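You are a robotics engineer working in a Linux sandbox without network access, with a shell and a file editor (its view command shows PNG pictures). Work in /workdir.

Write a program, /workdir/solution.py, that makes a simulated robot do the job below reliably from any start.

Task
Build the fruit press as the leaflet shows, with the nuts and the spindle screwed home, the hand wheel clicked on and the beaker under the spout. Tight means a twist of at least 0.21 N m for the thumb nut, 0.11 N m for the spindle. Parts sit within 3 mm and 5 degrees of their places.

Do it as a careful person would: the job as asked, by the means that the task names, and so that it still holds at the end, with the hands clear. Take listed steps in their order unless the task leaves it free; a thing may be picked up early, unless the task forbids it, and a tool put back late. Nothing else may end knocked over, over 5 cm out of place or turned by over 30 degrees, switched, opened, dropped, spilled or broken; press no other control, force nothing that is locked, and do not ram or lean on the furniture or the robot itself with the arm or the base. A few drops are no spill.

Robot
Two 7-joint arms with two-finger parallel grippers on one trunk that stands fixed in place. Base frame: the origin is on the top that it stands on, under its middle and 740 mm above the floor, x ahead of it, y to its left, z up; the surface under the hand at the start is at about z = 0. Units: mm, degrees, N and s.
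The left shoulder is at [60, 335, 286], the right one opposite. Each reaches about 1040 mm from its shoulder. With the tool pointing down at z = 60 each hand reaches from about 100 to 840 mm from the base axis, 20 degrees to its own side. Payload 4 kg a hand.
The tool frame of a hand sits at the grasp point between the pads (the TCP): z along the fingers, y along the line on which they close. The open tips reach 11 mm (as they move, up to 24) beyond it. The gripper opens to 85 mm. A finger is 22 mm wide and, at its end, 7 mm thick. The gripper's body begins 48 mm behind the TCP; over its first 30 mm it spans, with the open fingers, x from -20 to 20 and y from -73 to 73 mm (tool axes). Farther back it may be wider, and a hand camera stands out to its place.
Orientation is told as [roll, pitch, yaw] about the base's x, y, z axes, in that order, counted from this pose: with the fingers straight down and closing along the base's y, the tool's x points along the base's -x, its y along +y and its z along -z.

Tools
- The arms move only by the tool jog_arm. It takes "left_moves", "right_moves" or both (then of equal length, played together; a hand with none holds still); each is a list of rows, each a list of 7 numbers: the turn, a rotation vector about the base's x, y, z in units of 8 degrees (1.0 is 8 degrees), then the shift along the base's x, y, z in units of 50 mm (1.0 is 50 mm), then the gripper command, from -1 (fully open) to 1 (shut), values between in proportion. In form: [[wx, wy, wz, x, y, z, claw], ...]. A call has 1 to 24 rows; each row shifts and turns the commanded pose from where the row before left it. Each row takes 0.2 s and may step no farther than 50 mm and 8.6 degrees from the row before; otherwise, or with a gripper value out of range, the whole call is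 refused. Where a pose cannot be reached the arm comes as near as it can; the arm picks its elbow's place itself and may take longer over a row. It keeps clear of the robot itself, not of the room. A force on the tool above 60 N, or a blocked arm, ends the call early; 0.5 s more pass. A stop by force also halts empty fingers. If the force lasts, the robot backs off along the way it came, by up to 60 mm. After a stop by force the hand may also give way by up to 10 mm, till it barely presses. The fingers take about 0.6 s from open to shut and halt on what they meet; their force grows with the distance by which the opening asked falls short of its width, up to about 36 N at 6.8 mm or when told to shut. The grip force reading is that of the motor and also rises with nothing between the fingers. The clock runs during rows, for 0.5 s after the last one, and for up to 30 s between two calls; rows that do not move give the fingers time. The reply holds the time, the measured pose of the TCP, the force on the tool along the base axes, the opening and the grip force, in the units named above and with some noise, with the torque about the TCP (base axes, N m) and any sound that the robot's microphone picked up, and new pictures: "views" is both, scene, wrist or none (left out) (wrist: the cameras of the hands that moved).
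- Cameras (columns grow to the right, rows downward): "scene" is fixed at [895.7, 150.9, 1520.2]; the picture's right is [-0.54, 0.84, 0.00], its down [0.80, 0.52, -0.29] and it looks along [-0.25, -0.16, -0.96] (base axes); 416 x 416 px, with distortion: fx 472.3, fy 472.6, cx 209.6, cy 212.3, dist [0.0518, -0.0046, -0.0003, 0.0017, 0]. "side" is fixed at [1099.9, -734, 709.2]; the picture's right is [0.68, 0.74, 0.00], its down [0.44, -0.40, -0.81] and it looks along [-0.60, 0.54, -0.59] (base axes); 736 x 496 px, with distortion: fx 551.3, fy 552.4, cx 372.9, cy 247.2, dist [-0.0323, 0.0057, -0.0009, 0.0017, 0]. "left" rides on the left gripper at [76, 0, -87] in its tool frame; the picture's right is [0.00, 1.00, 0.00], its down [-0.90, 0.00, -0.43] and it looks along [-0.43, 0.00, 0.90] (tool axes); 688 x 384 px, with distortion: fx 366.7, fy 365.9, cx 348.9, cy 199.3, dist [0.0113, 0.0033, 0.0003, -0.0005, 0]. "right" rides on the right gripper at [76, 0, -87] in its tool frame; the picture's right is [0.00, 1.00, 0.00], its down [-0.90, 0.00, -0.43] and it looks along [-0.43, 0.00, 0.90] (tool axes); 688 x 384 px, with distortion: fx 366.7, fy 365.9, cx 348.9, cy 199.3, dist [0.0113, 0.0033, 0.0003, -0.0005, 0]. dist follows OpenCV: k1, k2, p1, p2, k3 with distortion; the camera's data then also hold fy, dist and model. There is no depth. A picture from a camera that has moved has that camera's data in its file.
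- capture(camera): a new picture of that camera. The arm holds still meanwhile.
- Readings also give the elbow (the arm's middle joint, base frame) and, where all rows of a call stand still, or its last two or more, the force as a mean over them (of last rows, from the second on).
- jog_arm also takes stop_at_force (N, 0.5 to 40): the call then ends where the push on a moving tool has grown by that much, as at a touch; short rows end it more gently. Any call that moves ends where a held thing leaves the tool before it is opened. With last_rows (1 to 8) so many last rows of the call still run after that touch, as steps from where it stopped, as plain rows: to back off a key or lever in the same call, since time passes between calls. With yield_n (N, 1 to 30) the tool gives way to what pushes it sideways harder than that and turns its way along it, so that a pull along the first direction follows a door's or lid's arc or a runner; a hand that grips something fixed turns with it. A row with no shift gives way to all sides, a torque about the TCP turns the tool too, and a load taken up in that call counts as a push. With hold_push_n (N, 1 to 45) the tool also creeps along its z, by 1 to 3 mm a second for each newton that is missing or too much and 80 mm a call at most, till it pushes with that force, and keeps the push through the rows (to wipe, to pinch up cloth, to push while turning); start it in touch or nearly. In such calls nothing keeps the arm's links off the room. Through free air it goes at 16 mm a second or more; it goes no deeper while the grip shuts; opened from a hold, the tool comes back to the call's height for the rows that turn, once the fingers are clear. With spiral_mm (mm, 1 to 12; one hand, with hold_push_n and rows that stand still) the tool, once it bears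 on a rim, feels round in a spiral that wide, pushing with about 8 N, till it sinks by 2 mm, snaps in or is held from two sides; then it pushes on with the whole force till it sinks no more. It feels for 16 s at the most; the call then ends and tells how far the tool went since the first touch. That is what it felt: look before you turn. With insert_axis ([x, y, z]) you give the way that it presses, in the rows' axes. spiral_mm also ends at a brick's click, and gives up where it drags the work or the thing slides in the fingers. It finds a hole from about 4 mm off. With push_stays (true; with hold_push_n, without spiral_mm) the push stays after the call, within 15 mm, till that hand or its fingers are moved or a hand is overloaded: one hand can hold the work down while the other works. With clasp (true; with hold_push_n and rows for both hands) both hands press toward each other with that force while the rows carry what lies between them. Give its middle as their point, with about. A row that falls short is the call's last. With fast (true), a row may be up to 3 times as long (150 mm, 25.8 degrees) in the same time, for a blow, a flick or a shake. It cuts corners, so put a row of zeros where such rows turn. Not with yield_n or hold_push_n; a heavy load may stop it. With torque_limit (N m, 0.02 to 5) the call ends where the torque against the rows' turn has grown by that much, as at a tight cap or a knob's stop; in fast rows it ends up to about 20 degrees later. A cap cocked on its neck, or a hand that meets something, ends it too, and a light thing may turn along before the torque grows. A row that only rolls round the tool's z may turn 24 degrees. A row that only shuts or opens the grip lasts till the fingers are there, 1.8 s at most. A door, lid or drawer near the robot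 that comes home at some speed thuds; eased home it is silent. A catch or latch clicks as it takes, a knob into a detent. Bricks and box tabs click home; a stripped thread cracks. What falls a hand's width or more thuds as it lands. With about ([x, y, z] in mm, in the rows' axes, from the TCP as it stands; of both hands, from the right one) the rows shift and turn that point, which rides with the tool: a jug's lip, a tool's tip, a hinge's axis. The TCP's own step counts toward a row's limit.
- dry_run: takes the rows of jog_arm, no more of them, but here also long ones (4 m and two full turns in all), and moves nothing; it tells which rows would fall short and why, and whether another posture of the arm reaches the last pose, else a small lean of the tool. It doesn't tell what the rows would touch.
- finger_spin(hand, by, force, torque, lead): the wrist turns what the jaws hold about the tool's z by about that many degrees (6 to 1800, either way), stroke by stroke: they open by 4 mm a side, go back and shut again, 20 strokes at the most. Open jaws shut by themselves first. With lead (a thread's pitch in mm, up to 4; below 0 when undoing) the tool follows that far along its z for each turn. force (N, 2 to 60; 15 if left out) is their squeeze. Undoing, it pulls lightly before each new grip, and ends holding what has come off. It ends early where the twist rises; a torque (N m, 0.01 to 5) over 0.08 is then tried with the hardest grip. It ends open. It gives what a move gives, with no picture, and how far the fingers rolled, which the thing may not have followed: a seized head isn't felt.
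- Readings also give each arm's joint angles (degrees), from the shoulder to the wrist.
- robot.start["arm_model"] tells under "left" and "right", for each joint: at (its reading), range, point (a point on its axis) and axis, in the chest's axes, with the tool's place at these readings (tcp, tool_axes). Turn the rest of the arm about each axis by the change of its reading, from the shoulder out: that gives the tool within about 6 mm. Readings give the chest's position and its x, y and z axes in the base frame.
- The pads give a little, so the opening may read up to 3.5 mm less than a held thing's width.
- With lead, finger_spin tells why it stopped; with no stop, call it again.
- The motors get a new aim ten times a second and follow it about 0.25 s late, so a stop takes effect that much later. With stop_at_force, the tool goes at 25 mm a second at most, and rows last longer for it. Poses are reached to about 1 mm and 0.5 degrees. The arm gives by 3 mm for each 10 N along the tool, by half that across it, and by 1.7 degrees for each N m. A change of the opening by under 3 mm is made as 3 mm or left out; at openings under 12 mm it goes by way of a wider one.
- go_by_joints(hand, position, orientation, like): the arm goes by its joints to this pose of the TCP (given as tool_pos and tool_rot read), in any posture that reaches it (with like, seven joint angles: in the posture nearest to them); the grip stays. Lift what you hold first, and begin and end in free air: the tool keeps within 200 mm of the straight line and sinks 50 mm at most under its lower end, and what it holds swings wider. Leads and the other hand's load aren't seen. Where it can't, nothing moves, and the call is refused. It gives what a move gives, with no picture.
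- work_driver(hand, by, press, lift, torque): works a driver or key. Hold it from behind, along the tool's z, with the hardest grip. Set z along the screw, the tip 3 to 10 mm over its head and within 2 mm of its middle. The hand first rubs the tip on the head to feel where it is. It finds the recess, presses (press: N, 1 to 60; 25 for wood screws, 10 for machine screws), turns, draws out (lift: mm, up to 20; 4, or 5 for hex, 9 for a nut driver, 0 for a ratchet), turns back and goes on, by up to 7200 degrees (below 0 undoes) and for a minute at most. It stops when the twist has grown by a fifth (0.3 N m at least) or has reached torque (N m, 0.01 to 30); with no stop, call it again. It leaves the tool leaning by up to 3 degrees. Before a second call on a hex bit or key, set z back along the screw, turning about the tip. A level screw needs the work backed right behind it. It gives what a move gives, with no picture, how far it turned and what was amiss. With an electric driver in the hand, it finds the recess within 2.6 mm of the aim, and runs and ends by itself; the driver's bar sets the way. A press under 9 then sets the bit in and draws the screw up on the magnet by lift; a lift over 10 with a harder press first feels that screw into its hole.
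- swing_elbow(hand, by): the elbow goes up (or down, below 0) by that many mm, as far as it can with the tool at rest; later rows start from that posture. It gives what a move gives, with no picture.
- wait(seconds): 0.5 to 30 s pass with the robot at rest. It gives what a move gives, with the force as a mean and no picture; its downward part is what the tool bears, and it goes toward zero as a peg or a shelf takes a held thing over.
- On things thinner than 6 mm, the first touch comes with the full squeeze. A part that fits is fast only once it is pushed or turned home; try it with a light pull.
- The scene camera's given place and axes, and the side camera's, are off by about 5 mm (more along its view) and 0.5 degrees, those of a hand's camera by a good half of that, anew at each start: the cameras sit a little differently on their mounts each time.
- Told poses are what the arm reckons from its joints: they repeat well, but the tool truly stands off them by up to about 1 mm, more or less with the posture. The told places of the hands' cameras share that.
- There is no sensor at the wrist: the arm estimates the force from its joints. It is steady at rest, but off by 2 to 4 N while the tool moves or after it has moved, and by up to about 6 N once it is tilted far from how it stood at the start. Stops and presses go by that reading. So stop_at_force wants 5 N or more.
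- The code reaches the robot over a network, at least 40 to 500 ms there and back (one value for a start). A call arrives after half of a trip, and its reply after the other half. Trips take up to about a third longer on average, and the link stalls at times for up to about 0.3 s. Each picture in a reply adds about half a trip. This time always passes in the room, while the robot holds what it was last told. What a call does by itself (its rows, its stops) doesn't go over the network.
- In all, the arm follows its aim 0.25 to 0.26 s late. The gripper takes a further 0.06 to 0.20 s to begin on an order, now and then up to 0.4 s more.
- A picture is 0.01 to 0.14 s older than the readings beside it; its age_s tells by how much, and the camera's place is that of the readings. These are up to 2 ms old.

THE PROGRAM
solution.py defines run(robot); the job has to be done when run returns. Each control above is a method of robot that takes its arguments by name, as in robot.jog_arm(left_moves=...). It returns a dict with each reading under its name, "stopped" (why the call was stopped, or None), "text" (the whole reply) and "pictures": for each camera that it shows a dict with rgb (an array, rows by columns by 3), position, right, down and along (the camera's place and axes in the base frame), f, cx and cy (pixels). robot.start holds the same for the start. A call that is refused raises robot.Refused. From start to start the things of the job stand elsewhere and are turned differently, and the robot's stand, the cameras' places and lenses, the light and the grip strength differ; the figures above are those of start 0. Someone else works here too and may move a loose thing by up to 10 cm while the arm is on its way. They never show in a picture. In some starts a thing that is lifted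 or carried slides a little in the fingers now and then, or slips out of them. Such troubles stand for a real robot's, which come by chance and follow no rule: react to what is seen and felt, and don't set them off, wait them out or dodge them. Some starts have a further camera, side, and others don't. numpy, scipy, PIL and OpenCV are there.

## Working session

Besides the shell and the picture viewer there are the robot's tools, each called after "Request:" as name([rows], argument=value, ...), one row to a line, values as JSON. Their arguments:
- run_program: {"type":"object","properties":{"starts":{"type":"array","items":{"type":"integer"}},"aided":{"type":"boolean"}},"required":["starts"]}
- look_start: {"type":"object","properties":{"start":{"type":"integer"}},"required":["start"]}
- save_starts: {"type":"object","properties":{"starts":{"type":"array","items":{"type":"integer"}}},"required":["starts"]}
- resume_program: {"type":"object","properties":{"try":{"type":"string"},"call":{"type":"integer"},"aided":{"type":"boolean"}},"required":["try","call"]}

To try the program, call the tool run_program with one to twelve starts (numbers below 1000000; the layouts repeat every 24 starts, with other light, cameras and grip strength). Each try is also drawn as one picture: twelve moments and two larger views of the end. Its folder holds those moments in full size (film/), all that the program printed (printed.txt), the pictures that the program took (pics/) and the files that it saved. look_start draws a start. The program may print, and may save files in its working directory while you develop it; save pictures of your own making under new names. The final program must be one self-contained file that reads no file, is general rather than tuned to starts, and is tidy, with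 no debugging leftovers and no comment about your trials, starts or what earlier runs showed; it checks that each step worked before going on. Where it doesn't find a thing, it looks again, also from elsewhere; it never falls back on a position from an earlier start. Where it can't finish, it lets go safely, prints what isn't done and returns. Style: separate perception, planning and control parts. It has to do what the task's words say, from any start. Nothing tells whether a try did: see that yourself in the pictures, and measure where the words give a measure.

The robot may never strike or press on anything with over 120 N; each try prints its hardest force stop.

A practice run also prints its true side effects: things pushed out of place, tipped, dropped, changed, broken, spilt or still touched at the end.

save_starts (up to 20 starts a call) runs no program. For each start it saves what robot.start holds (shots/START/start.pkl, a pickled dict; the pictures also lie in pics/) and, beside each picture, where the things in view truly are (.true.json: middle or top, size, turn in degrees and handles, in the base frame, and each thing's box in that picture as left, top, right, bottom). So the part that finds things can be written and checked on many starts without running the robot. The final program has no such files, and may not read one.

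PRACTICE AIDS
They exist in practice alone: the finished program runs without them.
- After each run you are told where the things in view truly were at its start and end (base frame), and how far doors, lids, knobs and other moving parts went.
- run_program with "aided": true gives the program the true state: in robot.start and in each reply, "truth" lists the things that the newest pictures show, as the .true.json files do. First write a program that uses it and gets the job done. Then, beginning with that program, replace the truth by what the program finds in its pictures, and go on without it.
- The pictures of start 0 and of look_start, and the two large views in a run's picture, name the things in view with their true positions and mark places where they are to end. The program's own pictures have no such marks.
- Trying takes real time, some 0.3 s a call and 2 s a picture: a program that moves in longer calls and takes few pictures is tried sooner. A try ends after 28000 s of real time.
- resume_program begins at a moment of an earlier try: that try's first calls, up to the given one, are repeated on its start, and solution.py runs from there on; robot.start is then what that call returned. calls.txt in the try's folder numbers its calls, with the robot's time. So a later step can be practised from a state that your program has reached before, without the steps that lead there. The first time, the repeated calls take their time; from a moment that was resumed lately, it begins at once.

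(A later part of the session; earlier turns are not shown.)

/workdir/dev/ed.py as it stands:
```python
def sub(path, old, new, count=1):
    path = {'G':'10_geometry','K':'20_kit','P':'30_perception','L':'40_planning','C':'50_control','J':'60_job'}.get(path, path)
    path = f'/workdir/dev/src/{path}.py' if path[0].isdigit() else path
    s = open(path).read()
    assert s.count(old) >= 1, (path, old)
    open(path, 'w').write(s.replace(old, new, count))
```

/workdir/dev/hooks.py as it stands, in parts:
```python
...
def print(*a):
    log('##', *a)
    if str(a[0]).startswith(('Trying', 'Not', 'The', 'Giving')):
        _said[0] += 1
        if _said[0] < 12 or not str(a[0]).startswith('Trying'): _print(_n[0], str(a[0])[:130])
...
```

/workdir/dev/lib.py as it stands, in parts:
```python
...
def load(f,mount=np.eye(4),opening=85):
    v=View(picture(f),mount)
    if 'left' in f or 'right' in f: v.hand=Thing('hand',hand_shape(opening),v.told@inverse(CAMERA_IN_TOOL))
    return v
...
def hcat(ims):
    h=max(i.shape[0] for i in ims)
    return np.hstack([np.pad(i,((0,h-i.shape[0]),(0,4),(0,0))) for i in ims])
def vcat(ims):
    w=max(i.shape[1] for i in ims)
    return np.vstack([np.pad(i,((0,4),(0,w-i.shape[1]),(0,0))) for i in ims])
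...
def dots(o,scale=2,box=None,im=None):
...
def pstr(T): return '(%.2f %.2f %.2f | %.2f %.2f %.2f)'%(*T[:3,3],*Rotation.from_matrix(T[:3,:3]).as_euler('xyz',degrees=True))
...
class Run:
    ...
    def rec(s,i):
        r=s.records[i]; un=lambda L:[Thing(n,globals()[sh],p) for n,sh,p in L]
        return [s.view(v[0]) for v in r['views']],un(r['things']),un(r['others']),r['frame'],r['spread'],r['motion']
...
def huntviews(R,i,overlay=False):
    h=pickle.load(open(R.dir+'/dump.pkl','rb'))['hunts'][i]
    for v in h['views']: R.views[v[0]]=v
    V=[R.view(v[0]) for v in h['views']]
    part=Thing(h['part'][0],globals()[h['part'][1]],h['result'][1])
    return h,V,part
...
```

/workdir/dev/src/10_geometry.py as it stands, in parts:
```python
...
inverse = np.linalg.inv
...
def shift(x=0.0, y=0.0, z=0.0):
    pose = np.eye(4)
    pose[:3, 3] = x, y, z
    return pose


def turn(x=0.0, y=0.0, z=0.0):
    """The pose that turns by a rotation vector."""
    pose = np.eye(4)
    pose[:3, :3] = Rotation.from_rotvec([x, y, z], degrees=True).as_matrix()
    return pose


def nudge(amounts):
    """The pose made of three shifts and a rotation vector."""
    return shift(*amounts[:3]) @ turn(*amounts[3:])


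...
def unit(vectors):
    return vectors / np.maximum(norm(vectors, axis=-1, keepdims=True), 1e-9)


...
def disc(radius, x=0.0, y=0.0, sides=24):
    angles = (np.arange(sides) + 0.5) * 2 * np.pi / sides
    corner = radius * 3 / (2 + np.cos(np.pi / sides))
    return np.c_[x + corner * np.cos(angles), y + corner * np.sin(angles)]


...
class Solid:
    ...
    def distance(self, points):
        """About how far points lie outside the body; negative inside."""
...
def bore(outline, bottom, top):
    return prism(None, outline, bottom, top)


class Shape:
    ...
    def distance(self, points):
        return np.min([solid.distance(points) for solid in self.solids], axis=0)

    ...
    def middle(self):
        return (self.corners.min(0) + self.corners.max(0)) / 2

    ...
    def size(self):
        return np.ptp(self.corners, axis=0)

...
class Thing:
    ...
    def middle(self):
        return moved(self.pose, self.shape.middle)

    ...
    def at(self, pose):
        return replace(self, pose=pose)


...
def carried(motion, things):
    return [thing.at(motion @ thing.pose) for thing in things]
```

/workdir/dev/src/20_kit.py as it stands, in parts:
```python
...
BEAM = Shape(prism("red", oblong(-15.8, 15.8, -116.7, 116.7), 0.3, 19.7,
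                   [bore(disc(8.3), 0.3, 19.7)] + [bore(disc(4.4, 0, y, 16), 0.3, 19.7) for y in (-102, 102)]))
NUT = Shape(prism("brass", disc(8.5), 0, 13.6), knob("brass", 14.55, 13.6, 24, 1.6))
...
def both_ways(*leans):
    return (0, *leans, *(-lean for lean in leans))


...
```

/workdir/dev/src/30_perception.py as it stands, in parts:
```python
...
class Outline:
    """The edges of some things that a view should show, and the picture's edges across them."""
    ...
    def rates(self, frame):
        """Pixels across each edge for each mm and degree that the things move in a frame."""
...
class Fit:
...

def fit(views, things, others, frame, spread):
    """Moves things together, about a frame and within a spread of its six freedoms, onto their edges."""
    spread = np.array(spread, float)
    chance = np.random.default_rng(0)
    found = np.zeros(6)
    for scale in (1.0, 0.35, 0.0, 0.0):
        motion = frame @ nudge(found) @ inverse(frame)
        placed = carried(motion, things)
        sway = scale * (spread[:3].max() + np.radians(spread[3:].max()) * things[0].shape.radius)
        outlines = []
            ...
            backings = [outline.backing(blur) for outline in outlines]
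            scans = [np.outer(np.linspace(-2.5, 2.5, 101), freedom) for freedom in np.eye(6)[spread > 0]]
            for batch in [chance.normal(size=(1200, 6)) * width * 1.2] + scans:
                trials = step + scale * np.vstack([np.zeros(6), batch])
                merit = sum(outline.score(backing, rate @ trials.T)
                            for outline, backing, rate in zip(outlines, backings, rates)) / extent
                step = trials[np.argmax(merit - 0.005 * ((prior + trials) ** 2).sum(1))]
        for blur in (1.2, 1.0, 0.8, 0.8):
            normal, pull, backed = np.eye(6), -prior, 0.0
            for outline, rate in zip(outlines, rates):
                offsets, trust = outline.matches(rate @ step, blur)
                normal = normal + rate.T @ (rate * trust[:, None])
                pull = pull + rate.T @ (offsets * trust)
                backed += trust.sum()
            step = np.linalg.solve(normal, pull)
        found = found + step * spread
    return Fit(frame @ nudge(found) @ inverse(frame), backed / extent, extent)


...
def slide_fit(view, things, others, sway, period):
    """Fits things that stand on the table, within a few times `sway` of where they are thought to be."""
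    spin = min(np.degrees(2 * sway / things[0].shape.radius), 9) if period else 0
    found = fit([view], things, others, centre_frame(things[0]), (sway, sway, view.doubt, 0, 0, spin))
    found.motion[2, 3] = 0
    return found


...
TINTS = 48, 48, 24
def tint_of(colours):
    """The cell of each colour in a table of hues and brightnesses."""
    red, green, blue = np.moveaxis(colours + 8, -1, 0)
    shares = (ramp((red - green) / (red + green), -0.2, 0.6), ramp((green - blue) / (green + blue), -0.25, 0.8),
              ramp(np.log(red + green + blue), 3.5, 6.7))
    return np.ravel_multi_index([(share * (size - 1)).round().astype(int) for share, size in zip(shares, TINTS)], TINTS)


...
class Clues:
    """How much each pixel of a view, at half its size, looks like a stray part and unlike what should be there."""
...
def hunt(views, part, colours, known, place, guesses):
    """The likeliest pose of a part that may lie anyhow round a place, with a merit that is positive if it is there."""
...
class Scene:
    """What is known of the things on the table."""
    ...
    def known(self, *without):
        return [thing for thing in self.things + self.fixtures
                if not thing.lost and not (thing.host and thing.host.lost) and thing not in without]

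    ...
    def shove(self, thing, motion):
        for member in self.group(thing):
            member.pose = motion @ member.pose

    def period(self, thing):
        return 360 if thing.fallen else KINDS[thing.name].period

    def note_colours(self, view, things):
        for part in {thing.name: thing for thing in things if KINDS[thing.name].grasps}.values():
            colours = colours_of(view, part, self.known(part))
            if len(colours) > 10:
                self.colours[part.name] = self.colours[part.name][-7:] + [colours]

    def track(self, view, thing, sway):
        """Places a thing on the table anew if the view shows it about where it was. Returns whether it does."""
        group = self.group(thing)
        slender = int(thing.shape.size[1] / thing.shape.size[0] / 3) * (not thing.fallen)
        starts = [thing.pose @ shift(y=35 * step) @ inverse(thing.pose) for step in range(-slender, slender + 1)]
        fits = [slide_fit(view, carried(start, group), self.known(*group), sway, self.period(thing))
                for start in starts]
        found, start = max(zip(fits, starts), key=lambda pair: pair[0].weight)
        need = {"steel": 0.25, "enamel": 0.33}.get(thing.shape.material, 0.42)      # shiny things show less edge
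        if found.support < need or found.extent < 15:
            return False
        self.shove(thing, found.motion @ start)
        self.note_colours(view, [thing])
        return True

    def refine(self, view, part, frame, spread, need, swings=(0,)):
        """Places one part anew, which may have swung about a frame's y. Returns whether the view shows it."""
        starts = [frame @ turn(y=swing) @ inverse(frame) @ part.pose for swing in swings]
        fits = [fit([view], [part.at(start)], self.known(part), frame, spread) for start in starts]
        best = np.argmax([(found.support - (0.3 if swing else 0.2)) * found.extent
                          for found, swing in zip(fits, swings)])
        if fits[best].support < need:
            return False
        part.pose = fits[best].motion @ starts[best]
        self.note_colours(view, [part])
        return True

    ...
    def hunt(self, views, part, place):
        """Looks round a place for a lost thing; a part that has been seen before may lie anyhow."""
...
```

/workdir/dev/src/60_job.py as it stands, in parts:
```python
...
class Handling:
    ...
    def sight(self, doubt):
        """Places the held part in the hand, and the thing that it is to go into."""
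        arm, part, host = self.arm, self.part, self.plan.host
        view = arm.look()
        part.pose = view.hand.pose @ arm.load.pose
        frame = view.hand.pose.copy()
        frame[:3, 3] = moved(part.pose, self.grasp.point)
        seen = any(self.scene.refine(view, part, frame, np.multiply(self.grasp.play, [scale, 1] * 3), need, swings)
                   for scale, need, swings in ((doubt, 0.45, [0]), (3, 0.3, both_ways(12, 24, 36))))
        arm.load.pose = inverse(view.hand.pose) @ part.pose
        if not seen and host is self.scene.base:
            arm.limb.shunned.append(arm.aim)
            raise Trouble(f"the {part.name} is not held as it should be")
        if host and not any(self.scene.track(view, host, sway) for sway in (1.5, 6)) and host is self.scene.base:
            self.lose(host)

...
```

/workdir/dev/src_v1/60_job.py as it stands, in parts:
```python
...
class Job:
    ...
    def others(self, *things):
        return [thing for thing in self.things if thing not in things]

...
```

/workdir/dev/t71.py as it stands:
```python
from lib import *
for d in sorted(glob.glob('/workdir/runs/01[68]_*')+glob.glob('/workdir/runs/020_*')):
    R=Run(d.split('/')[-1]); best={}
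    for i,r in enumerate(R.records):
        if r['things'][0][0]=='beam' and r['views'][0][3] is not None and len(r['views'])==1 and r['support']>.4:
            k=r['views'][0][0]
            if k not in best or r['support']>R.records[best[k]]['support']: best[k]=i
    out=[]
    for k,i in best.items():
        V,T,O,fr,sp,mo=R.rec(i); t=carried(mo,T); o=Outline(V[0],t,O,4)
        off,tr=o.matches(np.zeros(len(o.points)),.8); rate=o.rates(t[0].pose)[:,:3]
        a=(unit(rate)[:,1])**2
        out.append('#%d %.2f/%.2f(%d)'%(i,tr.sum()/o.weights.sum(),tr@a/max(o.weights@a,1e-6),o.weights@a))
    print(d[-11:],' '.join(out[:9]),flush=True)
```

```bash
cd /workdir/dev; cp -r src src_v6; cat t72.py t73.py; export OMP_NUM_THREADS=1; time python3 t71.py
```

```text
from lib import *
ims=[]
for a in sys.argv[1:]:
    r,i=a.split('#'); R=Run(r)
    V,T,O,fr,sp,mo=R.rec(int(i)); t=carried(mo,T); o=Outline(V[0],t,O,4); im=dots(o,3); x,y=(V[0].project([t[0].middle+[0,0,5]])[0]*3).astype(int)
    ims.append(im[max(y-130,0):y+130,x-150:x+150])
cv2.imwrite('/tmp/a.png',vcat([hcat(ims[i:i+4]) for i in range(0,len(ims),4)]))
from lib import *
recs=[]
for d in sorted(glob.glob('/workdir/runs/018_*')+glob.glob('/workdir/runs/020_*')):
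    R=Run(d.split('/')[-1]); best={}
    if '106' in d: continue
    for i,r in enumerate(R.records):
        if r['things'][0][0]=='beam' and r['views'][0][3] is not None and len(r['views'])==1 and r['support']>.4 and r['views'][0][0]>100:
            k=r['views'][0][0]
            if k not in best or r['support']>R.records[best[k]]['support']: best[k]=i
    for i in list(best.values())[-4:]:
        V,T,O,fr,sp,mo=R.rec(i); V[0].rgb=V[0].rgb.astype(np.float16); recs.append((V[0],mo@T[0].pose,O,fr,sp,T[0].pose))
    if len(recs)>=64: break
for r in recs: r[0].rgb=r[0].rgb.astype(np.float32)
def make(p): return Shape(prism("red", oblong(-p.w, p.w, -p.l, p.l), 0.3, 19.7,[bore(disc(p.r), 0.3, 19.7)] + [bore(disc(p.s, 0, y, 16), 0.3, 19.7) for y in (-102, 102)]))
sh,P=dimfit(make,dict(w=15.8,l=116.7,r=8.7,s=4.4),[r[0] for r in recs[:32]],[r[1] for r in recs[:32]],[r[2] for r in recs[:32]],sig=(1,1,.3,.1,.1,.3),first=None,show=False)
for rr,ss in ((8.3,4.4),(8.5,4.5),(8.65,4.6),(8.8,4.7),(9,4.9)):
    shape=make(type('P',(),dict(w=15.8,l=116.7,r=rr,s=ss))); out=[]
    for v,P,O,fr,sp,P0 in recs:
        f=fit([v],[Thing('beam',shape,P0)],O,fr,sp); t=[Thing('beam',shape,f.motion@P0)]; o=Outline(v,t,O,4)
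        off,tr=o.matches(np.zeros(len(o.points)),.8); a=(unit(o.rates(t[0].pose)[:,:3])[:,1])**2
        out.append((f.support,tr@a/(o.weights@a),(inverse(P)@t[0].pose)[1,3]))
    out=np.array(out).reshape(-1,4,3)
    print(rr,ss,'sup',out[...,0].mean(0),'cross',out[...,1].mean(0),'min',out[...,1].min(0),'dy',np.abs(out[...,2]).mean(0),flush=True)
016_start72 #24 0.92/0.76(14) #148 0.82/0.64(24) #153 0.75/0.33(15) #156 0.76/0.85(14) #158 0.84/0.77(23)
016_start73 #22 0.70/0.86(5) #25 0.90/0.80(24) #147 0.64/0.56(23) #152 0.58/0.31(15) #155 0.78/0.70(13) #157 0.84/0.72(23)
016_start74 #21 0.95/0.93(7) #24 0.88/0.87(23) #155 0.81/0.61(33) #160 0.80/0.39(18) #163 0.74/0.37(14) #165 0.84/0.78(28)
016_start75 #17 0.71/0.25(6) #20 0.79/0.72(25) #68 0.80/0.73(25) #172 0.84/0.56(22) #177 0.86/0.84(8) #188 0.86/0.66(24) #193 0.78/0.35(15) #196 0.78/0.52(13) #198 0.83/0.74(24)
016_start76 #22 0.65/0.90(3) #25 0.87/0.70(19) #158 0.60/0.44(33) #163 0.55/0.25(18) #166 0.75/0.43(16) #168 0.77/0.74(28)
016_start77 #24 0.49/0.31(5) #25 0.68/0.73(31) #146 0.83/0.58(33) #151 0.80/0.36(18) #154 0.76/0.32(14) #156 0.81/0.81(26)
016_start78 #22 0.69/0.27(5) #25 0.87/0.74(18) #136 0.79/0.60(34) #141 0.75/0.26(18) #144 0.74/0.41(15) #146 0.84/0.80(27)
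016_start79 #21 0.65/0.22(7) #24 0.72/0.72(28) #134 0.87/0.64(24) #139 0.79/0.40(15) #142 0.86/0.72(13) #144 0.87/0.76(23)
016_start80 #22 0.94/0.86(4) #25 0.89/0.75(25) #144 0.85/0.57(24) #149 0.75/0.31(15) #152 0.74/0.54(11) #154 0.84/0.77(23)
016_start81 #23 0.40/0.11(7) #24 0.61/0.71(29) #147 0.66/0.51(34) #152 0.59/0.23(18) #155 0.69/0.31(14) #157 0.78/0.81(28)
016_start82 #22 0.41/0.17(6) #25 0.87/0.66(29) #140 0.84/0.61(33) #145 0.78/0.37(18) #148 0.72/0.33(14) #150 0.82/0.81(26)
016_start83 #22 0.68/0.98(6) #25 0.89/0.79(24) #131 0.73/0.52(34) #136 0.61/0.25(19) #139 0.75/0.54(16) #141 0.82/0.80(28)
018_start84 #22 0.65/0.90(6) #25 0.62/0.70(29) #140 0.60/0.55(23) #145 0.52/0.26(15) #155 0.61/0.58(23) #160 0.52/0.26(15) #163 0.77/0.72(10) #165 0.86/0.75(23)
018_start85 #17 0.81/0.89(6) #20 0.92/0.84(24) #133 0.84/0.70(48) #138 0.74/0.49(18) #141 0.74/0.25(15) #143 0.82/0.78(28)
018_start86 #24 0.86/0.78(24) #132 0.84/0.67(33) #137 0.78/0.35(18) #140 0.76/0.43(15) #142 0.85/0.74(29)
018_start87 #20 0.79/0.20(3) #21 0.88/0.72(24) #137 0.59/0.53(23) #142 0.50/0.26(15) #145 0.76/0.65(13) #147 0.82/0.76(23)
018_start88 #22 0.96/0.83(3) #24 0.89/0.77(25) #142 0.60/0.64(48) #147 0.50/0.25(19) #150 0.70/0.27(13) #152 0.73/0.79(27)
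018_start89 #17 0.66/0.26(6) #19 0.72/0.73(26) #147 0.84/0.66(23) #152 0.80/0.39(15) #155 0.80/0.78(13) #157 0.87/0.75(23)
018_start90 #22 0.65/0.30(8) #25 0.60/0.70(29) #141 0.79/0.48(34) #146 0.74/0.30(18) #149 0.71/0.31(14) #151 0.77/0.81(26)
018_start91 #23 0.43/0.09(3) #24 0.71/0.70(27) #134 0.84/0.66(34) #149 0.82/0.78(49) #154 0.79/0.39(20) #163 0.84/0.76(49) #168 0.77/0.42(20) #171 0.76/0.54(20) #173 0.80/0.85(45)
018_start92 #22 0.67/0.90(5) #25 0.89/0.74(23) #140 0.67/0.54(20) #145 0.73/0.82(7) #148 0.87/0.85(4) #150 0.88/0.90(20)
018_start94 #21 0.81/0.90(6) #24 0.62/0.72(29) #145 0.73/0.55(21) #150 0.81/0.86(8) #153 0.84/0.80(3) #155 0.88/0.87(21)
018_start95 #22 0.78/0.83(8) #25 0.86/0.62(22) #147 0.60/0.54(23) #152 0.52/0.26(15) #155 0.75/0.70(13) #157 0.80/0.81(23)
018_start96 #24 0.91/0.76(15) #151 0.81/0.62(23) #156 0.77/0.31(15) #159 0.82/0.73(12) #161 0.85/0.81(23)
20_start100 #24 0.96/0.90(3) #25 0.85/0.67(23) #94 0.67/0.97(8) #175 0.60/0.51(32) #180 0.51/0.23(18) #183 0.74/0.38(15) #185 0.79/0.80(26)
20_start101 #21 0.93/0.91(5) #22 0.86/0.66(19) #136 0.80/0.54(33) #141 0.69/0.28(18) #144 0.75/0.47(15) #146 0.83/0.77(28)
20_start102 #19 0.93/0.88(5) #22 0.84/0.60(22) #139 0.70/0.51(33) #144 0.60/0.25(18) #147 0.75/0.34(14) #149 0.75/0.78(25)
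20_start103 #22 0.64/0.22(7) #25 0.90/0.77(23) #137 0.64/0.55(23) #142 0.62/0.28(15) #145 0.82/0.61(13) #147 0.84/0.76(23)
20_start104 #19 0.89/0.86(7) #22 0.62/0.67(29) #132 0.80/0.61(23) #137 0.74/0.27(16) #140 0.80/0.59(12) #142 0.83/0.72(23)
20_start105 #22 0.62/0.29(7) #25 0.91/0.83(24) #142 0.85/0.65(33) #147 0.79/0.45(19) #150 0.76/0.51(15) #152 0.86/0.79(27)
20_start106 #22 0.60/0.31(4) #23 0.88/0.74(17) #138 0.76/0.70(48) #143 0.60/0.00(18) #146 0.58/0.02(15) #165 0.47/0.04(20) #221 0.51/0.26(18) #248 0.48/0.40(9) #253 0.49/0.24(20)
20_start107 #21 0.79/0.93(6) #24 0.89/0.79(24) #131 0.86/0.75(23) #136 0.80/0.38(15) #139 0.79/0.55(13) #141 0.86/0.77(23)
20_start120 #24 0.82/0.63(26) #147 0.86/0.74(23) #152 0.82/0.45(15) #155 0.81/0.73(12) #157 0.88/0.73(23)
020_start97 #21 0.78/0.95(5) #24 0.64/0.67(28) #132 0.76/0.54(24) #137 0.80/0.28(15) #140 0.81/0.71(13) #142 0.85/0.78(24)
020_start98 #19 0.94/0.93(7) #127 0.88/0.81(21) #160 0.86/0.59(33) #165 0.76/0.38(18) #168 0.70/0.43(14) #170 0.84/0.77(27)
020_start99 #22 0.75/0.66(6) #25 0.68/0.72(25) #148 0.71/0.50(22) #153 0.82/0.90(7) #156 0.83/0.80(4) #158 0.84/0.87(21)
real	0m22.642s
user	0m24.029s
sys	0m1.023s
```

```bash
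cd /workdir/dev; cat t52.py; cat hooks.py; cat fake.py | head -80
```

```text
from lib import *
import lib
for name in sys.argv[1:]:
    R=Run(name); H=pickle.load(open(R.dir+'/dump.pkl','rb'))['hunts']; out=[]
    fs=sorted(glob.glob(R.dir+'/pics/*_scene.png'))[:2]+sorted(glob.glob(R.dir+'/pics/*_side.png'))[:1]
    views=[Camera().view(picture(f)) for f in fs]
    S=Scene(); lib.print=lambda *a:out.append(a[:3]); S.find(views[1:2],S.base); S.find_leaflet(views); out=[out[0][2],out[1][1]]
    for i in range(min(len(H),4)):
        h,V,part=huntviews(R,i); K=[Thing(n,globals()[sh],p) for n,sh,p in h['known'] if n!='leaflet']; L=S.fixtures
        f=fit(V,L,K,centre_frame(L[0]),(5,8,0,0,0,1.5)); d=inverse(centre_frame(L[0]))@f.motion@centre_frame(L[0])
        out.append('%.2f/%.0f(%.0f %.0f %.1f)'%(f.support,f.extent,d[0,3],d[1,3],heading(d)))
    builtins.print(name[-2:],len(views),*out,(inverse(S.base.pose)@L[0].pose)[:2,3].round(),round(heading(inverse(S.base.pose)@L[0].pose)),flush=True)
# ---- development hooks
import pickle, base64, traceback, time as _time
np.set_printoptions(suppress=True, precision=1, linewidth=200)
RESUME = None
STOP_AFTER = 99
_log = open('log.txt', 'w'); _n = [0]; _records = []; _print = print; _truth = {}; _last = {}; _hunts = []; _said = [0]
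def log(*a):
    _print(*a, file=_log); _log.flush()
def print(*a):
    log('##', *a)
    if str(a[0]).startswith(('Trying', 'Not', 'The', 'Giving')):
        _said[0] += 1
        if _said[0] < 12 or not str(a[0]).startswith('Trying'): _print(_n[0], str(a[0])[:130])
debug = print
def _note_truth(r):
    T = r.get('truth') or []
    _truth[_n[0]] = T
    for t in T:
        key = (t['name'], tuple(t['centre']), t.get('yaw'), t.get('tilt'))
        if not any(k[0] == key[0] and np.abs(np.subtract(k[1], key[1])).max() <= 1 and abs((k[3] or 0) - (key[3] or 0)) <= 1 and abs(k[2] - key[2]) <= 2 for k in _last):
            if _n[0]: log('   TRUE', t['name'], t['centre'], 'yaw', t.get('yaw'), 'tilt', t.get('tilt'))
            _last[key] = 1
_call = Link.call
def _hook_call(self, control, **kw):
    r = _call(self, control, **kw); _n[0] += 1
    side = kw.get('hand') or ('left' if 'left_moves' in kw else 'right' if 'right_moves' in kw else None)
    opt = {k: v for k, v in kw.items() if not k.endswith('moves') and k != 'hand'}
    if side:
        rows = kw.get(side + '_moves', [])
        extra = [l for l in r['text'].splitlines() if not l.startswith(('left_', 'right_', 'time_s', 'chest', 'truth', 'stopped')) and 'joints allow' not in l]
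        stop = (r['stopped'] or '').split(';')[0].replace('the force on the tool changed by as much as was asked', 'force').replace('stopped in row ', 'STOP').replace(f' ({side} hand)', '')
        log(f"{_n[0]} t{r['time_s']:.0f} {side[0]} {control[:3]}{len(rows)} {opt or ''} p{r[side+'_tool_pos']} r{r[side+'_tool_rot']} F{r[side+'_contact_force']} w{r[side+'_grip_width']}", stop, ' | '.join(extra)[:300], 'J', *np.round(r[side+'_joint angles']).astype(int))
    else: log(_n[0], control, opt)
    if r.get('pictures'): _note_truth(r)
    return r
Link.call = _hook_call
_vinit = View.__init__
def _hook_view(self, picture, *a, **k):
    _vinit(self, picture, *a, **k); self.number = _n[0]
View.__init__ = _hook_view
_names = {id(v): k for k, v in list(globals().items()) if isinstance(v, Shape)}
def _pack(t): return (t.name, _names.get(id(t.shape)), t.pose.copy())
def _packv(views): return [(v.number, v.told, v.pose, None if v.hand is None else (v.hand.pose, 2 * v.hand.shape.solids[-3].rings[0, 0, 1])) for v in views]
_fit = fit; _quiet = [0]
def fit(views, things, others, frame, spread, *a, **k):
    r = _fit(views, things, others, frame, spread, *a, **k)
    if _quiet[0]: return r
    d = inverse(frame) @ r.motion @ frame
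    rv = Rotation.from_matrix(d[:3, :3]).as_rotvec(degrees=True)
    P = r.motion @ things[0].pose
    log(f"   fit#{len(_records)} v{views[0].number} {things[0].name}x{len(things)} sup {r.support:.2f} ext {r.extent:.0f} d{d[:3,3]} {rv} -> {P[:3,3]} {heading(P):.1f} mid{moved(P, things[0].shape.middle)}")
    _records.append(dict(views=_packv(views), things=[_pack(t) for t in things], others=[_pack(t) for t in others], frame=frame, spread=spread, motion=r.motion.copy(), support=r.support))
    return r
_hunt = hunt
def hunt(views, part, colours, known, place, guesses):
    _quiet[0] = 1; r = _hunt(views, part, colours, known, place, guesses); _quiet[0] = 0
    _hunts.append(dict(views=_packv(views), part=_pack(part), colours=colours.astype(np.float16), known=[_pack(t) for t in known], place=np.array(place), guesses=guesses, result=r))
    log(f'   hunt#{len(_hunts) - 1}'); return r
_cal = calibrate
def calibrate(*a):
    r = _cal(*a)
    if r: log('   MOUNT', np.round(r[0][:3, 3], 2).tolist(), np.round(Rotation.from_matrix(r[0][:3, :3]).as_rotvec(degrees=True), 2).tolist(), np.round(r[1][:2, 3], 2).tolist())
    return r
_lose = Scene.lose
def _hook_lose(self, t): log('   LOSE', t.name, t.middle); _lose(self, t)
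Scene.lose = _hook_lose
def _state(job):
    S = job.scene; T = S.things; ix = {t: i for i, t in enumerate(T)}; h = job.handling if job.busy else None; A = job.lookout.arms
    return dict(things=[(t.name, t.pose.copy(), ix.get(t.host), t.lift, t.lost, t.sought, t.built and STEPS.index(t.built)) for t in T],
                fixtures=[t.pose for t in S.fixtures], ground=np.array(S.ground, np.float16),
                colours={k: [c[::max(1, len(c) // 150)].astype(np.uint8) for c in v] for k, v in S.colours.items()},
                active=A.index(job.lookout.active) if job.lookout.active else None,
                arms=[(a.camera.mount, a.asked, a.yaw, a.aim.copy(), None if a.load is None else a.load.pose.copy(), list(a.limb.shunned)) for a in A],
                handling=h and (A.index(h.arm), ix[h.part], dict(vars(h.grasp)), ix.get(h.plan.host), dict(vars(h.seat)), h.plan.pick, h.placed))
def _restore(job, s):
    S = job.scene; T = S.things; A = job.lookout.arms
    for t, (n, p, h, l, lost, sought, b) in zip(T, s['things']):
        t.pose, t.host, t.lift, t.lost, t.sought, t.built = p, None if h is None else T[h], l, lost, sought, None if b is None else STEPS[b]
    S.fixtures = [Thing('leaflet', LEAFLET, p) for p in s['fixtures']]; S.ground = list(s['ground'].astype(float))
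    S.colours.update({k: [c.astype(np.float32) for c in v] for k, v in s['colours'].items()})
    job.lookout.active = None if s['active'] is None else A[s['active']]
    if s['handling']:
        a, p, g, h, seat, pick, placed = s['handling']
        job.handling = Handling(A[a], S, Transfer(0, A[a].limb, T[p], Grasp(**g), None if h is None else T[h], Seat(**seat), pick))
        job.handling.under_way, job.handling.placed = True, placed
    for a, (m, k, y, aim, load, sh) in zip(A, s['arms']):
        a.camera.mount, a.asked, a.yaw, a.aim, a.limb.shunned = m, k, y, aim, sh
        if load is not None: a.load = job.handling.part.at(load)
_states = {}; _job = []
def _save(): pickle.dump(dict(records=_records, states=_states, truth=_truth, hunts=_hunts), open('dump.pkl', 'wb'))
_advance = Job.advance
def _hook_advance(self):
    _states.setdefault(_n[0], _state(self)); _save()
    done = len(STEPS) - len(self.scene.open_steps()); m = self.scene.missing()
    log(f'==== step {done} {self.scene.open_steps()[0].name}', 'EMPTY' if self.busy else f'SEARCH {m.name} {m.sought}' if m else 'TRANSFER', f'at call {_n[0]} cpu {_time.process_time():.0f}')
    if done >= STOP_AFTER: raise SystemExit
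    return _advance(self)
Job.advance = _hook_advance
def run(robot):
    job = Job(robot); t = _time.time(); _note_truth(robot.start); _job.append(job)
    log('wall', _time.strftime('%H:%M:%S'), 'cameras', list(robot.start.get('pictures', {})))
    if RESUME:
        _n[0] = RESUME[0]; _restore(job, pickle.loads(base64.b64decode(RESUME[1]))); Lookout.begin = lambda self: None
    try: job.run()
    except SystemExit: pass
    except Exception: log(traceback.format_exc()); _print(traceback.format_exc()[-400:])
    _print('built', len(STEPS) - len(job.scene.open_steps()), 'calls', _n[0], 'real', round(_time.time() - t), 'cpu', round(_time.process_time()))
    log('wall', _time.strftime('%H:%M:%S'))
    _states.setdefault(_n[0], _state(job)); _save()
"""kinematic stand-in for the robot: checks the planning with true poses, no pictures"""
from lib import *
import lib
class Fake:
    class Refused(Exception): pass
    def __init__(s,st):
        s.start=pickle.load(open(f'/workdir/shots/{st}/start.pkl','rb')); s.r=dict(s.start); s.t=0; s.calls=0; s.job=None; s.worst=[0,0,0]; s.r['text']='heard: snap'; s.low=999
    def jog_arm(s,left_moves=None,right_moves=None,**k):
        side='left' if left_moves else 'right'; rows=left_moves or right_moves; arm=s.job.lookout.arms[side=='right']; T=arm.tool; roll=-arm.sign*s.r[side+'_joint angles'][6]
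        assert 1<=len(rows)<=24; stop=None; z0=T[2,3]; c=s.job.handling and s.job.handling.plan
        for r in rows:
            r=np.array(r); assert norm(r[:3])*8<=8.6 and norm(r[3:6])<=1
            p=T[:3,3]+r[3:6]*50; T=turn(*r[:3]*8)@T; T[:3,3]=p
            if 'stop_at_force' in k and arm.asked==0 and not arm.load and r[5]<0 and len(rows)>8 and r is not None and T[2,3]<z0-40: stop='force'; break
            if 'stop_at_force' in k and arm.load and r[5]<0:
                d=(T@arm.load.pose)[2,3]-c.target(c.seat.thread)[2,3]
                if d<0: T[2,3]-=d; stop='force'; break
            sp,b,*_=arm.limb.posture(T); roll=roll+wrapped(arm.limb.stance(T)[5]-bearing(moved(T,[0,0,-309.5])-arm.limb.shoulder)-roll)
            if s.calls>8: s.worst=np.maximum(s.worst,[sp,b,abs(roll)])
        s.r[side+'_tool_pos']=list(T[:3,3]); s.r[side+'_tool_rot']=list(Rotation.from_matrix((T@turn(y=180))[:3,:3]).as_euler('xyz',degrees=True))
        s.r[side+'_joint angles']=[0]*6+[-arm.sign*roll]; s.r[side+'_elbow']=list(arm.limb.elbow_and_wrist(T)[0]); s.r[side+'_grip_width']=max((1-rows[-1][6])*42.5,c.grasp.width if arm.asked<1 and c and (arm.load or not any(map(any,np.array(rows)[:,:6]))) else 0)
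        s.t+=.2*len(rows)+.8; s.calls+=1; s.r['stopped']=stop; return s.r
    def finger_spin(s,by,**k): return {**s.r,'fingers rolled':by,'stopped':'twist' if by>500 else None}
    def swing_elbow(s,**k): return s.r
    def capture(s,**k): return dict(s.r,pictures=s.start['pictures'])
    def go_by_joints(s,hand,position,orientation,like):
        s.r[hand+'_tool_pos']=position; s.r[hand+'_tool_rot']=orientation; s.r[hand+'_joint angles']=[0]*6+[20]; s.out.append('UNWIND'); return s.r
REAL=[(91,95,177,216),(540,601,635,578),(520,627,621,622),(530,602,658,603),(439,610,564,624),(446,599,575,615),(536,634,634,607),(460,600,550,590),(528,605,643,603),(491,633,610,638),(457,647,638,545),(539,618,592,506),(415,626,600,596),(498,629,614,631),(515,632,647,633),(505,660,643,559),(549,621,647,599),(508,632,618,613),(500,650,655,628)]
def setup(st):
    R=Fake(st); job=R.job=Job(R); T=truth_things(truth(f'/workdir/shots/{st}/pics')); R.out=out=[]
    B=[t for t in T if t.name=='base'][0].pose
    for n,sh,guess in(('wheel',WHEEL,(100,350)),('block',BLOCK,(-20,355))):
        for k in range(40):
            P=B@shift(guess[0]-8*k,guess[1]+3*k)
            if Obstacles(T).gap(sh,P)>20: break
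        if st<len(REAL): P=shift(*REAL[st][2*(n=='wheel'):][:2])@turn(z=heading(B))
        T.append(Thing(n,sh,P))
    S=job.scene
    for t in S.things:
        if not t.host:
            m=next(x for x in T if x.name==t.name); T.remove(m); S.shove(t,m.pose); t.lost=False; S.ground+=list(moved(t.pose,t.shape.corners)[:,:2])
    LP=pickle.load(open(f'/workdir/tmp/leaf{st%2}.pkl','rb'))[st]; S.fixtures=[Thing('leaflet',LEAFLET,LP)] if LP is not None else []; Scene.track_leaflet=lambda *a:None
    Arm.look=lambda a:type('V',(),dict(hand=Thing('h',None,a.tool),doubt=0))
    lib.fit=lambda *a:Fit(np.eye(4),1,100); Scene.find=lambda *a:None; Scene.find_leaflet=lambda *a:None; Scene.track=lambda *a:True; Scene.refine=lambda *a:True
    Scene.check=Scene.check_staves=lambda *a:[]
    def fake_hunt(self,views,part,place):
        out.append('hunt%d'%len(views)); part.lost=False; h=job.handling
        if h and h.part is part and h.placed and not h.plan.host:
            k=KINDS[part.name]; tilt=part.tilt
            for a,b in k.topples:
                if abs(abs(a)-tilt)<2:
                    ax=unit(np.cross(UP,part.pose[:3,2])); m=shift(*part.middle); part.pose=m@turn(*ax*(abs(b)-tilt))@inverse(m)@part.pose; part.pose=shift(z=-part.skin[:,2].min())@part.pose
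    Scene.hunt=fake_hunt
    for n in KINDS:
        if KINDS[n].grasps: S.colours[n]=[1]
    lib.calibrate=lambda v,t,o:(out.append('cal%d:%s'%(len(v),t.name[:5])),(np.eye(4),t.pose))[1]
    def pr(*a):
        if a[0]=='PLAN':
            e=a[4]==32 and a[1]!='beam'
            out.append('%s%s%s%d'%(a[1][:2],a[2][0].upper(),'e' if e else '',round((a[5]-e)*15)) if a[6]=='base' else '[%s%s>%s w%g c%.1f]'%(a[1],a[2][0].upper(),a[6],a[4],a[3]))
        elif a[0]=='DRAG': out.append('[DRAG%s]'%a[2][0].upper())
        elif a[0].startswith(('Try','Not','Giv')): out.append(a[0])
    lib.print=pr
    return R,job
def trial(st):
    R,job=setup(st); t=time.time(); job.run()
    print(st,' '.join(R.out).replace(' .','.'),'| calls',R.calls,'t',round(R.t),np.round(R.worst),'cpu',round(time.time()-t),flush=True)
if __name__=='__main__':
    for st in sys.argv[1:]: trial(int(st))
```

```bash
cd /workdir/dev; cat src/10_geometry.py | sed -n 150,290p; cat t49.py | head -40
```

```text
        for hole in self.holes:
            enter, leave, _, wall = hole._span(origin, directions)
            through = (enter < depth + 1e-2) & (leave > depth)
            depth = np.where(through, leave, depth)
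            normal = np.where(through[:, None], -wall, normal)
        return np.where((depth < end - 1e-2) & (depth > 0), depth, np.inf), normal

    def lines(self):
        """Starts and ends of the edges of the body and of its holes."""
        starts = [self.rings.reshape(-1, 3), self.rings[:-1].reshape(-1, 3)]
        ends = [np.roll(self.rings, -1, axis=1).reshape(-1, 3), self.rings[1:].reshape(-1, 3)]
        for hole in self.holes:
            first, last = hole.lines()
            starts.append(first)
            ends.append(last)
        return np.vstack(starts), np.vstack(ends)

    def skin(self, step):
        """Points all over the surface."""
        rings = [along_lines(ring, np.roll(ring, -1, axis=0), step)[0] for ring in self.rings]
        for lower, upper in zip(self.rings, self.rings[1:]):
            count = int(np.ceil((upper[0, 2] - lower[0, 2]) / step))
            for share in np.arange(1, count) / count:
                ring = lower + (upper - lower) * share
                rings.append(along_lines(ring, np.roll(ring, -1, axis=0), step)[0])
        for ring in self.rings[[0, -1]]:
            xs, ys = (np.arange(low + step / 2, high, step)
                      for low, high in zip(ring.min(0)[:2], ring.max(0)[:2]))
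            rings.append(np.array([[x, y, ring[0, 2]] for x in xs for y in ys]).reshape(-1, 3))
        points = np.vstack(rings + [hole.skin(step) for hole in self.holes])
        return points[np.abs(self.distance(points)) < 0.01]


def prism(material, outline, bottom, top, holes=()):
    return Solid(material, (outline, bottom), (outline, top), holes=holes)


def bore(outline, bottom, top):
    return prism(None, outline, bottom, top)


class Shape:
    """The solids that make up one rigid thing."""

    def __init__(self, *solids):
        self.solids = solids
        self.material = solids[0].material

    def distance(self, points):
        return np.min([solid.distance(points) for solid in self.solids], axis=0)

    @cached_property
    def edges(self):
        starts, ends = (np.vstack(part) for part in zip(*(s.lines() for s in self.solids)))
        return along_lines(starts, ends, 2.5, 8.6)

    @cached_property
    def skin(self):
        points = np.vstack([solid.skin(4.0) for solid in self.solids])
        return points[self.distance(points) > -0.01]

    @cached_property
    def corners(self):
        points = np.vstack([solid.rings.reshape(-1, 3) for solid in self.solids])
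        return points[ConvexHull(points).vertices]

    @cached_property
    def middle(self):
        return (self.corners.min(0) + self.corners.max(0)) / 2

    @cached_property
    def size(self):
        return np.ptp(self.corners, axis=0)

    @cached_property
    def radius(self):
        return norm(self.corners - self.middle, axis=1).max()

    def normals(self, points):
        slopes = [self.distance(points + step) - self.distance(points - step) for step in np.eye(3) / 2]
        return unit(np.transpose(slopes))

    def lying(self, tilt):
        """The pose in which it touches the table, tilted about its y, with its middle over the origin."""
        pose = turn(y=tilt) @ shift(*-self.middle)
        return shift(z=-moved(pose, self.corners)[:, 2].min()) @ pose

    def flipped(self, pose, axis):
        return pose @ shift(*self.middle) @ turn(*180 * np.eye(3)[axis]) @ shift(*-self.middle)

    def unlike(self, pose, other):
        """How far its surface at one pose stands out of its body at another."""
        return self.distance(moved(inverse(other) @ pose, self.skin[::5])).max()


@dataclass(eq=False)
class Thing:
    name: str
    shape: Shape
    pose: np.ndarray
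    host: "Thing" = None    # what it stands in, if it is not on the table
    lift: float = 30.0      # how far it has to go straight up to be free
    built: "Seat" = None    # the leaflet's place for it, once it sits there
    lost: bool = False
    sought: bool = False    # since it was lost

    @property
    def tilt(self):
        return angle_between(self.pose[:3, 2], UP)

    @property
    def fallen(self):
        return self.tilt > 6

    @property
    def middle(self):
        return moved(self.pose, self.shape.middle)

    @property
    def skin(self):
        return moved(self.pose, self.shape.skin)

    @property
    def corners(self):
        return moved(self.pose, self.shape.corners)

    def distance(self, points):
        return self.shape.distance(moved(inverse(self.pose), points))

    def at(self, pose):
        return replace(self, pose=pose)


def frame_of(host):
    return host.pose if host else np.eye(4)


def carried(motion, things):
    return [thing.at(motion @ thing.pose) for thing in things]
from lib import *
import lib
for name in sys.argv[1:]:
    R=Run(name); H=pickle.load(open(R.dir+'/dump.pkl','rb'))['hunts']; out=[]
    for i in range(min(len(H),6)):
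        h,V,part=huntviews(R,i); K=[Thing(n,globals()[sh],p) for n,sh,p in h['known']]
        L=[k for k in K if k.name=='leaflet']
        if not L: continue
        f=fit(V,L,[k for k in K if k is not L[0]],centre_frame(L[0]),(5,8,0,0,0,1.5)); d=inverse(centre_frame(L[0]))@f.motion@centre_frame(L[0])
        out.append('%.2f/%.0f(%.0f %.0f %.1f)'%(f.support,f.extent,d[0,3],d[1,3],heading(d)))
    print(name[-2:],*out,flush=True)
```

```bash
cd /workdir/dev; cat > e10.py <<'EOF'
from ed import sub
sub('G', '''    def normals(self, points):
        slopes = [self.distance(points + step) - self.distance(points - step) for step in np.eye(3) / 2]''',
'''    @property
    def slender(self):
        """Whether it is long and thin along its y."""
        return self.size[1] > 5 * self.size[0]

    def normals(self, points):
        slopes = [self.distance(points + step) - self.distance(points - step) for step in np.eye(3) / 2]''')
sub('P', '''            normal, pull, backed = np.eye(6), -prior, 0.0
''', '''            normal, pull, trusts = np.eye(6), -prior, []
''')
sub('P', '''                backed += trust.sum()
''', '''                trusts.append(trust)
''')
sub('P', '''    return Fit(frame @ nudge(found) @ inverse(frame), backed / extent, extent)
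''', '''    return Fit(frame @ nudge(found) @ inverse(frame), support_of(placed[0], outlines, np.concatenate(trusts)), extent)
''')
sub('P', '''def fit(views, things, others, frame, spread):
''', '''def support_of(thing, outlines, trust):
    """The share of a thing's edges that is backed. The sides of a slender thing fit anywhere along it."""
    weights = np.concatenate([outline.weights for outline in outlines])
    support = trust.sum() / weights.sum()
    if not thing.shape.slender:
        return support
    crosswise = np.concatenate([unit(outline.rates(thing.pose)[:, :3])[:, 1] ** 2 for outline in outlines])
    return min(support, 3.2 * (trust @ crosswise + 0.6) / (weights @ crosswise + 1))


def fit(views, things, others, frame, spread):
''')
sub('P', '''        slender = int(thing.shape.size[1] / thing.shape.size[0] / 3) * (not thing.fallen)
        starts = [thing.pose @ shift(y=35 * step) @ inverse(thing.pose) for step in range(-slender, slender + 1)]
        fits = [slide_fit(view, carried(start, group), self.known(*group), sway, self.period(thing))
                for start in starts]
        found, start = max(zip(fits, starts), key=lambda pair: pair[0].weight)
''', '''        found = slide_fit(view, group, self.known(*group), sway, self.period(thing))
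''')
sub('P', '''        self.shove(thing, found.motion @ start)
        self.note_colours(view, [thing])''', '''        self.shove(thing, found.motion)
        self.note_colours(view, [thing])''')
sub('P', '''    def refine(self, view, part, frame, spread, need, swings=(0,)):
        """Places one part anew, which may have swung about a frame's y. Returns whether the view shows it."""
        starts = [frame @ turn(y=swing) @ inverse(frame) @ part.pose for swing in swings]
        fits = [fit([view], [part.at(start)], self.known(part), frame, spread) for start in starts]
        best = np.argmax([(found.support - (0.3 if swing else 0.2)) * found.extent
                          for found, swing in zip(fits, swings)])
''', '''    def refine(self, view, part, frame, spread, need, guesses=()):
        """Places one part anew, near its pose or, less likely, near some others. Returns whether the view shows it."""
        starts = [part.pose, *guesses]
        fits = [fit([view], [part.at(start)], self.known(part), frame, spread) for start in starts]
        best = np.argmax([(found.support - (0.3 if index else 0.2)) * found.extent for index, found in enumerate(fits)])
''')
sub('J', '''        seen = any(self.scene.refine(view, part, frame, np.multiply(self.grasp.play, [scale, 1] * 3), need, swings)
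                   for scale, need, swings in ((doubt, 0.45, [0]), (3, 0.3, both_ways(12, 24, 36))))
''', '''        swung = [frame @ turn(y=swing) @ inverse(frame) @ part.pose for swing in both_ways(12, 24, 36) if swing]
        slid = [part.pose @ shift(y=slide) for slide in both_ways(25, 50, 75, 100) if slide and part.shape.slender]
        seen = any(self.scene.refine(view, part, frame, np.multiply(self.grasp.play, [scale, 1] * 3), need, guesses)
                   for scale, need, guesses in ((doubt, 0.45, []), (3, 0.3, swung + slid)))
''')
sub('K', '''[bore(disc(8.3), 0.3, 19.7)] + [bore(disc(4.4, 0, y, 16), 0.3, 19.7) for y in (-102, 102)]))''',
 '''[bore(disc(8.5), 0.3, 19.7)] + [bore(disc(4.55, 0, y, 16), 0.3, 19.7) for y in (-102, 102)]))''')
EOF
python3 e10.py; grep -n "slender" src/*; cat > t74.py <<'EOF'
from lib import *
R=Run('020_start106')
for i in (138,143,146):
    V,T,O,fr,sp,mo=R.rec(i); f=fit(V,T,O,fr,sp); print(i,round(f.support,2),round(f.extent),sp)
# in-hand with slides
V,T,O,fr,sp,mo=R.rec(146); S=Scene(); S.known=lambda *a:O; S.note_colours=lambda *a:None
part=T[0]; P0=part.pose.copy()
swung=[fr@turn(y=s)@inverse(fr)@part.pose for s in both_ways(12,24,36) if s]
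slid=[part.pose@shift(y=s) for s in both_ways(25,50,75,100) if s]
for st in [P0]+swung+slid:
    f=fit(V,[part.at(st)],O,fr,np.multiply((3,.4,2.5,.3,2,.5),[3,1]*3)); print(round(f.support,2),round(f.extent),pstr(inverse(P0)@f.motion@st))
print(S.refine(V[0],part,fr,np.multiply((3,.4,2.5,.3,2,.5),[3,1]*3),.3,swung+slid),pstr(inverse(P0)@part.pose))
cv2.imwrite('/tmp/a.png',dots(Outline(V[0],[part],O,4),2))
EOF
OMP_NUM_THREADS=1 python3 t74.py
```

```text
src/10_geometry.py:229:    def slender(self):
src/30_perception.py:204:    """The share of a thing's edges that is backed. The sides of a slender thing fit anywhere along it."""
src/30_perception.py:207:    if not thing.shape.slender:
src/60_job.py:220:        slid = [part.pose @ shift(y=slide) for slide in both_ways(25, 50, 75, 100) if slide and part.shape.slender]
138 0.76 289 (5, 5, 0.0, 0, 0, np.float64(4.848854731065897))
143 0.11 224 (2, 2, 0.0, 0, 0, np.float64(1.9395418924263585))
146 0.18 128 [3.  0.4 2.5 0.3 2.  0.5]
0.18 129 (-0.01 -2.55 0.06 | -0.21 -0.01 0.13)
0.19 128 (-0.01 -3.03 -0.01 | -0.10 -0.01 0.13)
0.2 124 (0.48 12.55 3.76 | 5.56 0.09 -0.66)
0.24 183 (0.14 17.03 -8.10 | 28.08 0.02 0.21)
0.15 136 (-0.01 6.33 0.18 | -0.20 -0.02 0.13)
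0.24 145 (0.05 -19.54 0.21 | -0.22 -0.04 0.12)
0.15 130 (-0.08 -6.22 0.05 | -1.55 -0.05 0.33)
0.09 137 (-0.08 25.00 0.04 | -0.16 -0.01 0.13)
0.08 146 (-0.14 49.99 -0.04 | -0.16 -0.01 0.13)
0.79 147 (-0.38 80.99 0.14 | 0.02 0.25 0.22)
0.34 99 (-0.28 100.93 -0.98 | -1.24 -0.01 0.18)
0.55 147 (0.03 -25.36 0.05 | -0.05 -0.00 0.14)
0.4 135 (0.08 -44.12 0.02 | 0.03 -0.01 0.11)
0.07 126 (0.05 -68.87 0.20 | -0.07 -0.00 0.03)
0.09 98 (0.20 -88.46 -1.10 | 1.07 -0.02 0.15)
True (-0.38 80.99 0.14 | 0.02 0.25 0.22)
```

```bash
cd /workdir/dev; cat > t75.py <<'EOF'
from lib import *
import lib
def make(share,top):
    def palette_of(colours):
        chance = np.random.default_rng(0)
        colours = chance.choice(colours, 30000)
        shade, gloss = np.exp(chance.normal(-0.15, 0.35, (len(colours), 1))), chance.exponential(11, (len(colours), 1))
        gloss += chance.uniform(0, top, gloss.shape) * (chance.random(gloss.shape) < share)
        counts = np.bincount(tint_of(np.minimum(colours * shade + gloss, 255)), minlength=np.prod(TINTS))
        return gaussian_filter(counts.reshape(TINTS) / len(colours), (0.8, 0.8, 1.3), mode="nearest").ravel() + 2e-6
    return palette_of
if __name__=='__main__':
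    R=Run('020_start106')
    H=pickle.load(open(R.dir+'/dump.pkl','rb'))['hunts']; print(len(H),[(h['part'][0],h['place'].round(),round(h['result'][0])) for h in H])
    ims=[]
    for share,top in ((0,0),(.15,220)):
        lib.palette_of=make(share,top)
        for i in range(min(2,len(H))):
            h,V,part=huntviews(R,i); K=[Thing(n,globals()[sh],p) for n,sh,p in h['known']]
            p0=Thing(h['part'][0],globals()[h['part'][1]],h['part'][2]); t=time.time()
            m,P=lib.hunt(V,p0,h['colours'].astype(np.float32),K,h['place'],h['guesses'])
            print(share,top,i,round(m),p0.at(P).middle.round(),round(p0.at(P).tilt),round(time.time()-t),flush=True)
            if i==0:
                pal=lib.palette_of(h['colours'].astype(np.float32))
                ims.append(hcat([cv2.cvtColor(((lib.Clues(v,pal,K).odds+1.2)*115).astype(np.uint8),cv2.COLOR_GRAY2BGR) for v in V]))
    h,V,part=huntviews(R,0)
    ims.append(hcat([v.rgb[::2,::2,::-1].astype(np.uint8) for v in V]))
    cv2.imwrite('/tmp/a.png',vcat(ims))
EOF
OMP_NUM_THREADS=1 python3 t75.py
```

```text
12 [('beam', array([506., 255., 225.]), -30), ('beam', array([506., 255.]), -31), ('beam', array([746., 255.]), -31), ('beam', array([506., 495.]), -44), ('beam', array([506.,  15.]), -38), ('beam', array([746.,  15.]), -27), ('beam', array([266., 495.]), -33), ('beam', array([746., 495.]), -46), ('beam', array([ 506., -225.]), -33), ('beam', array([506., 735.]), -36), ('beam', array([ 746., -225.]), -35), ('beam', array([746., 735.]), -34)]
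0 0 0 -30 [168. 211.  82.] 143 23
0 0 1 -32 [230.  74. 102.] 124 23
0.15 220 0 183 [569. 340.  88.] 44 26
0.15 220 1 183 [569. 340.  88.] 44 25
```

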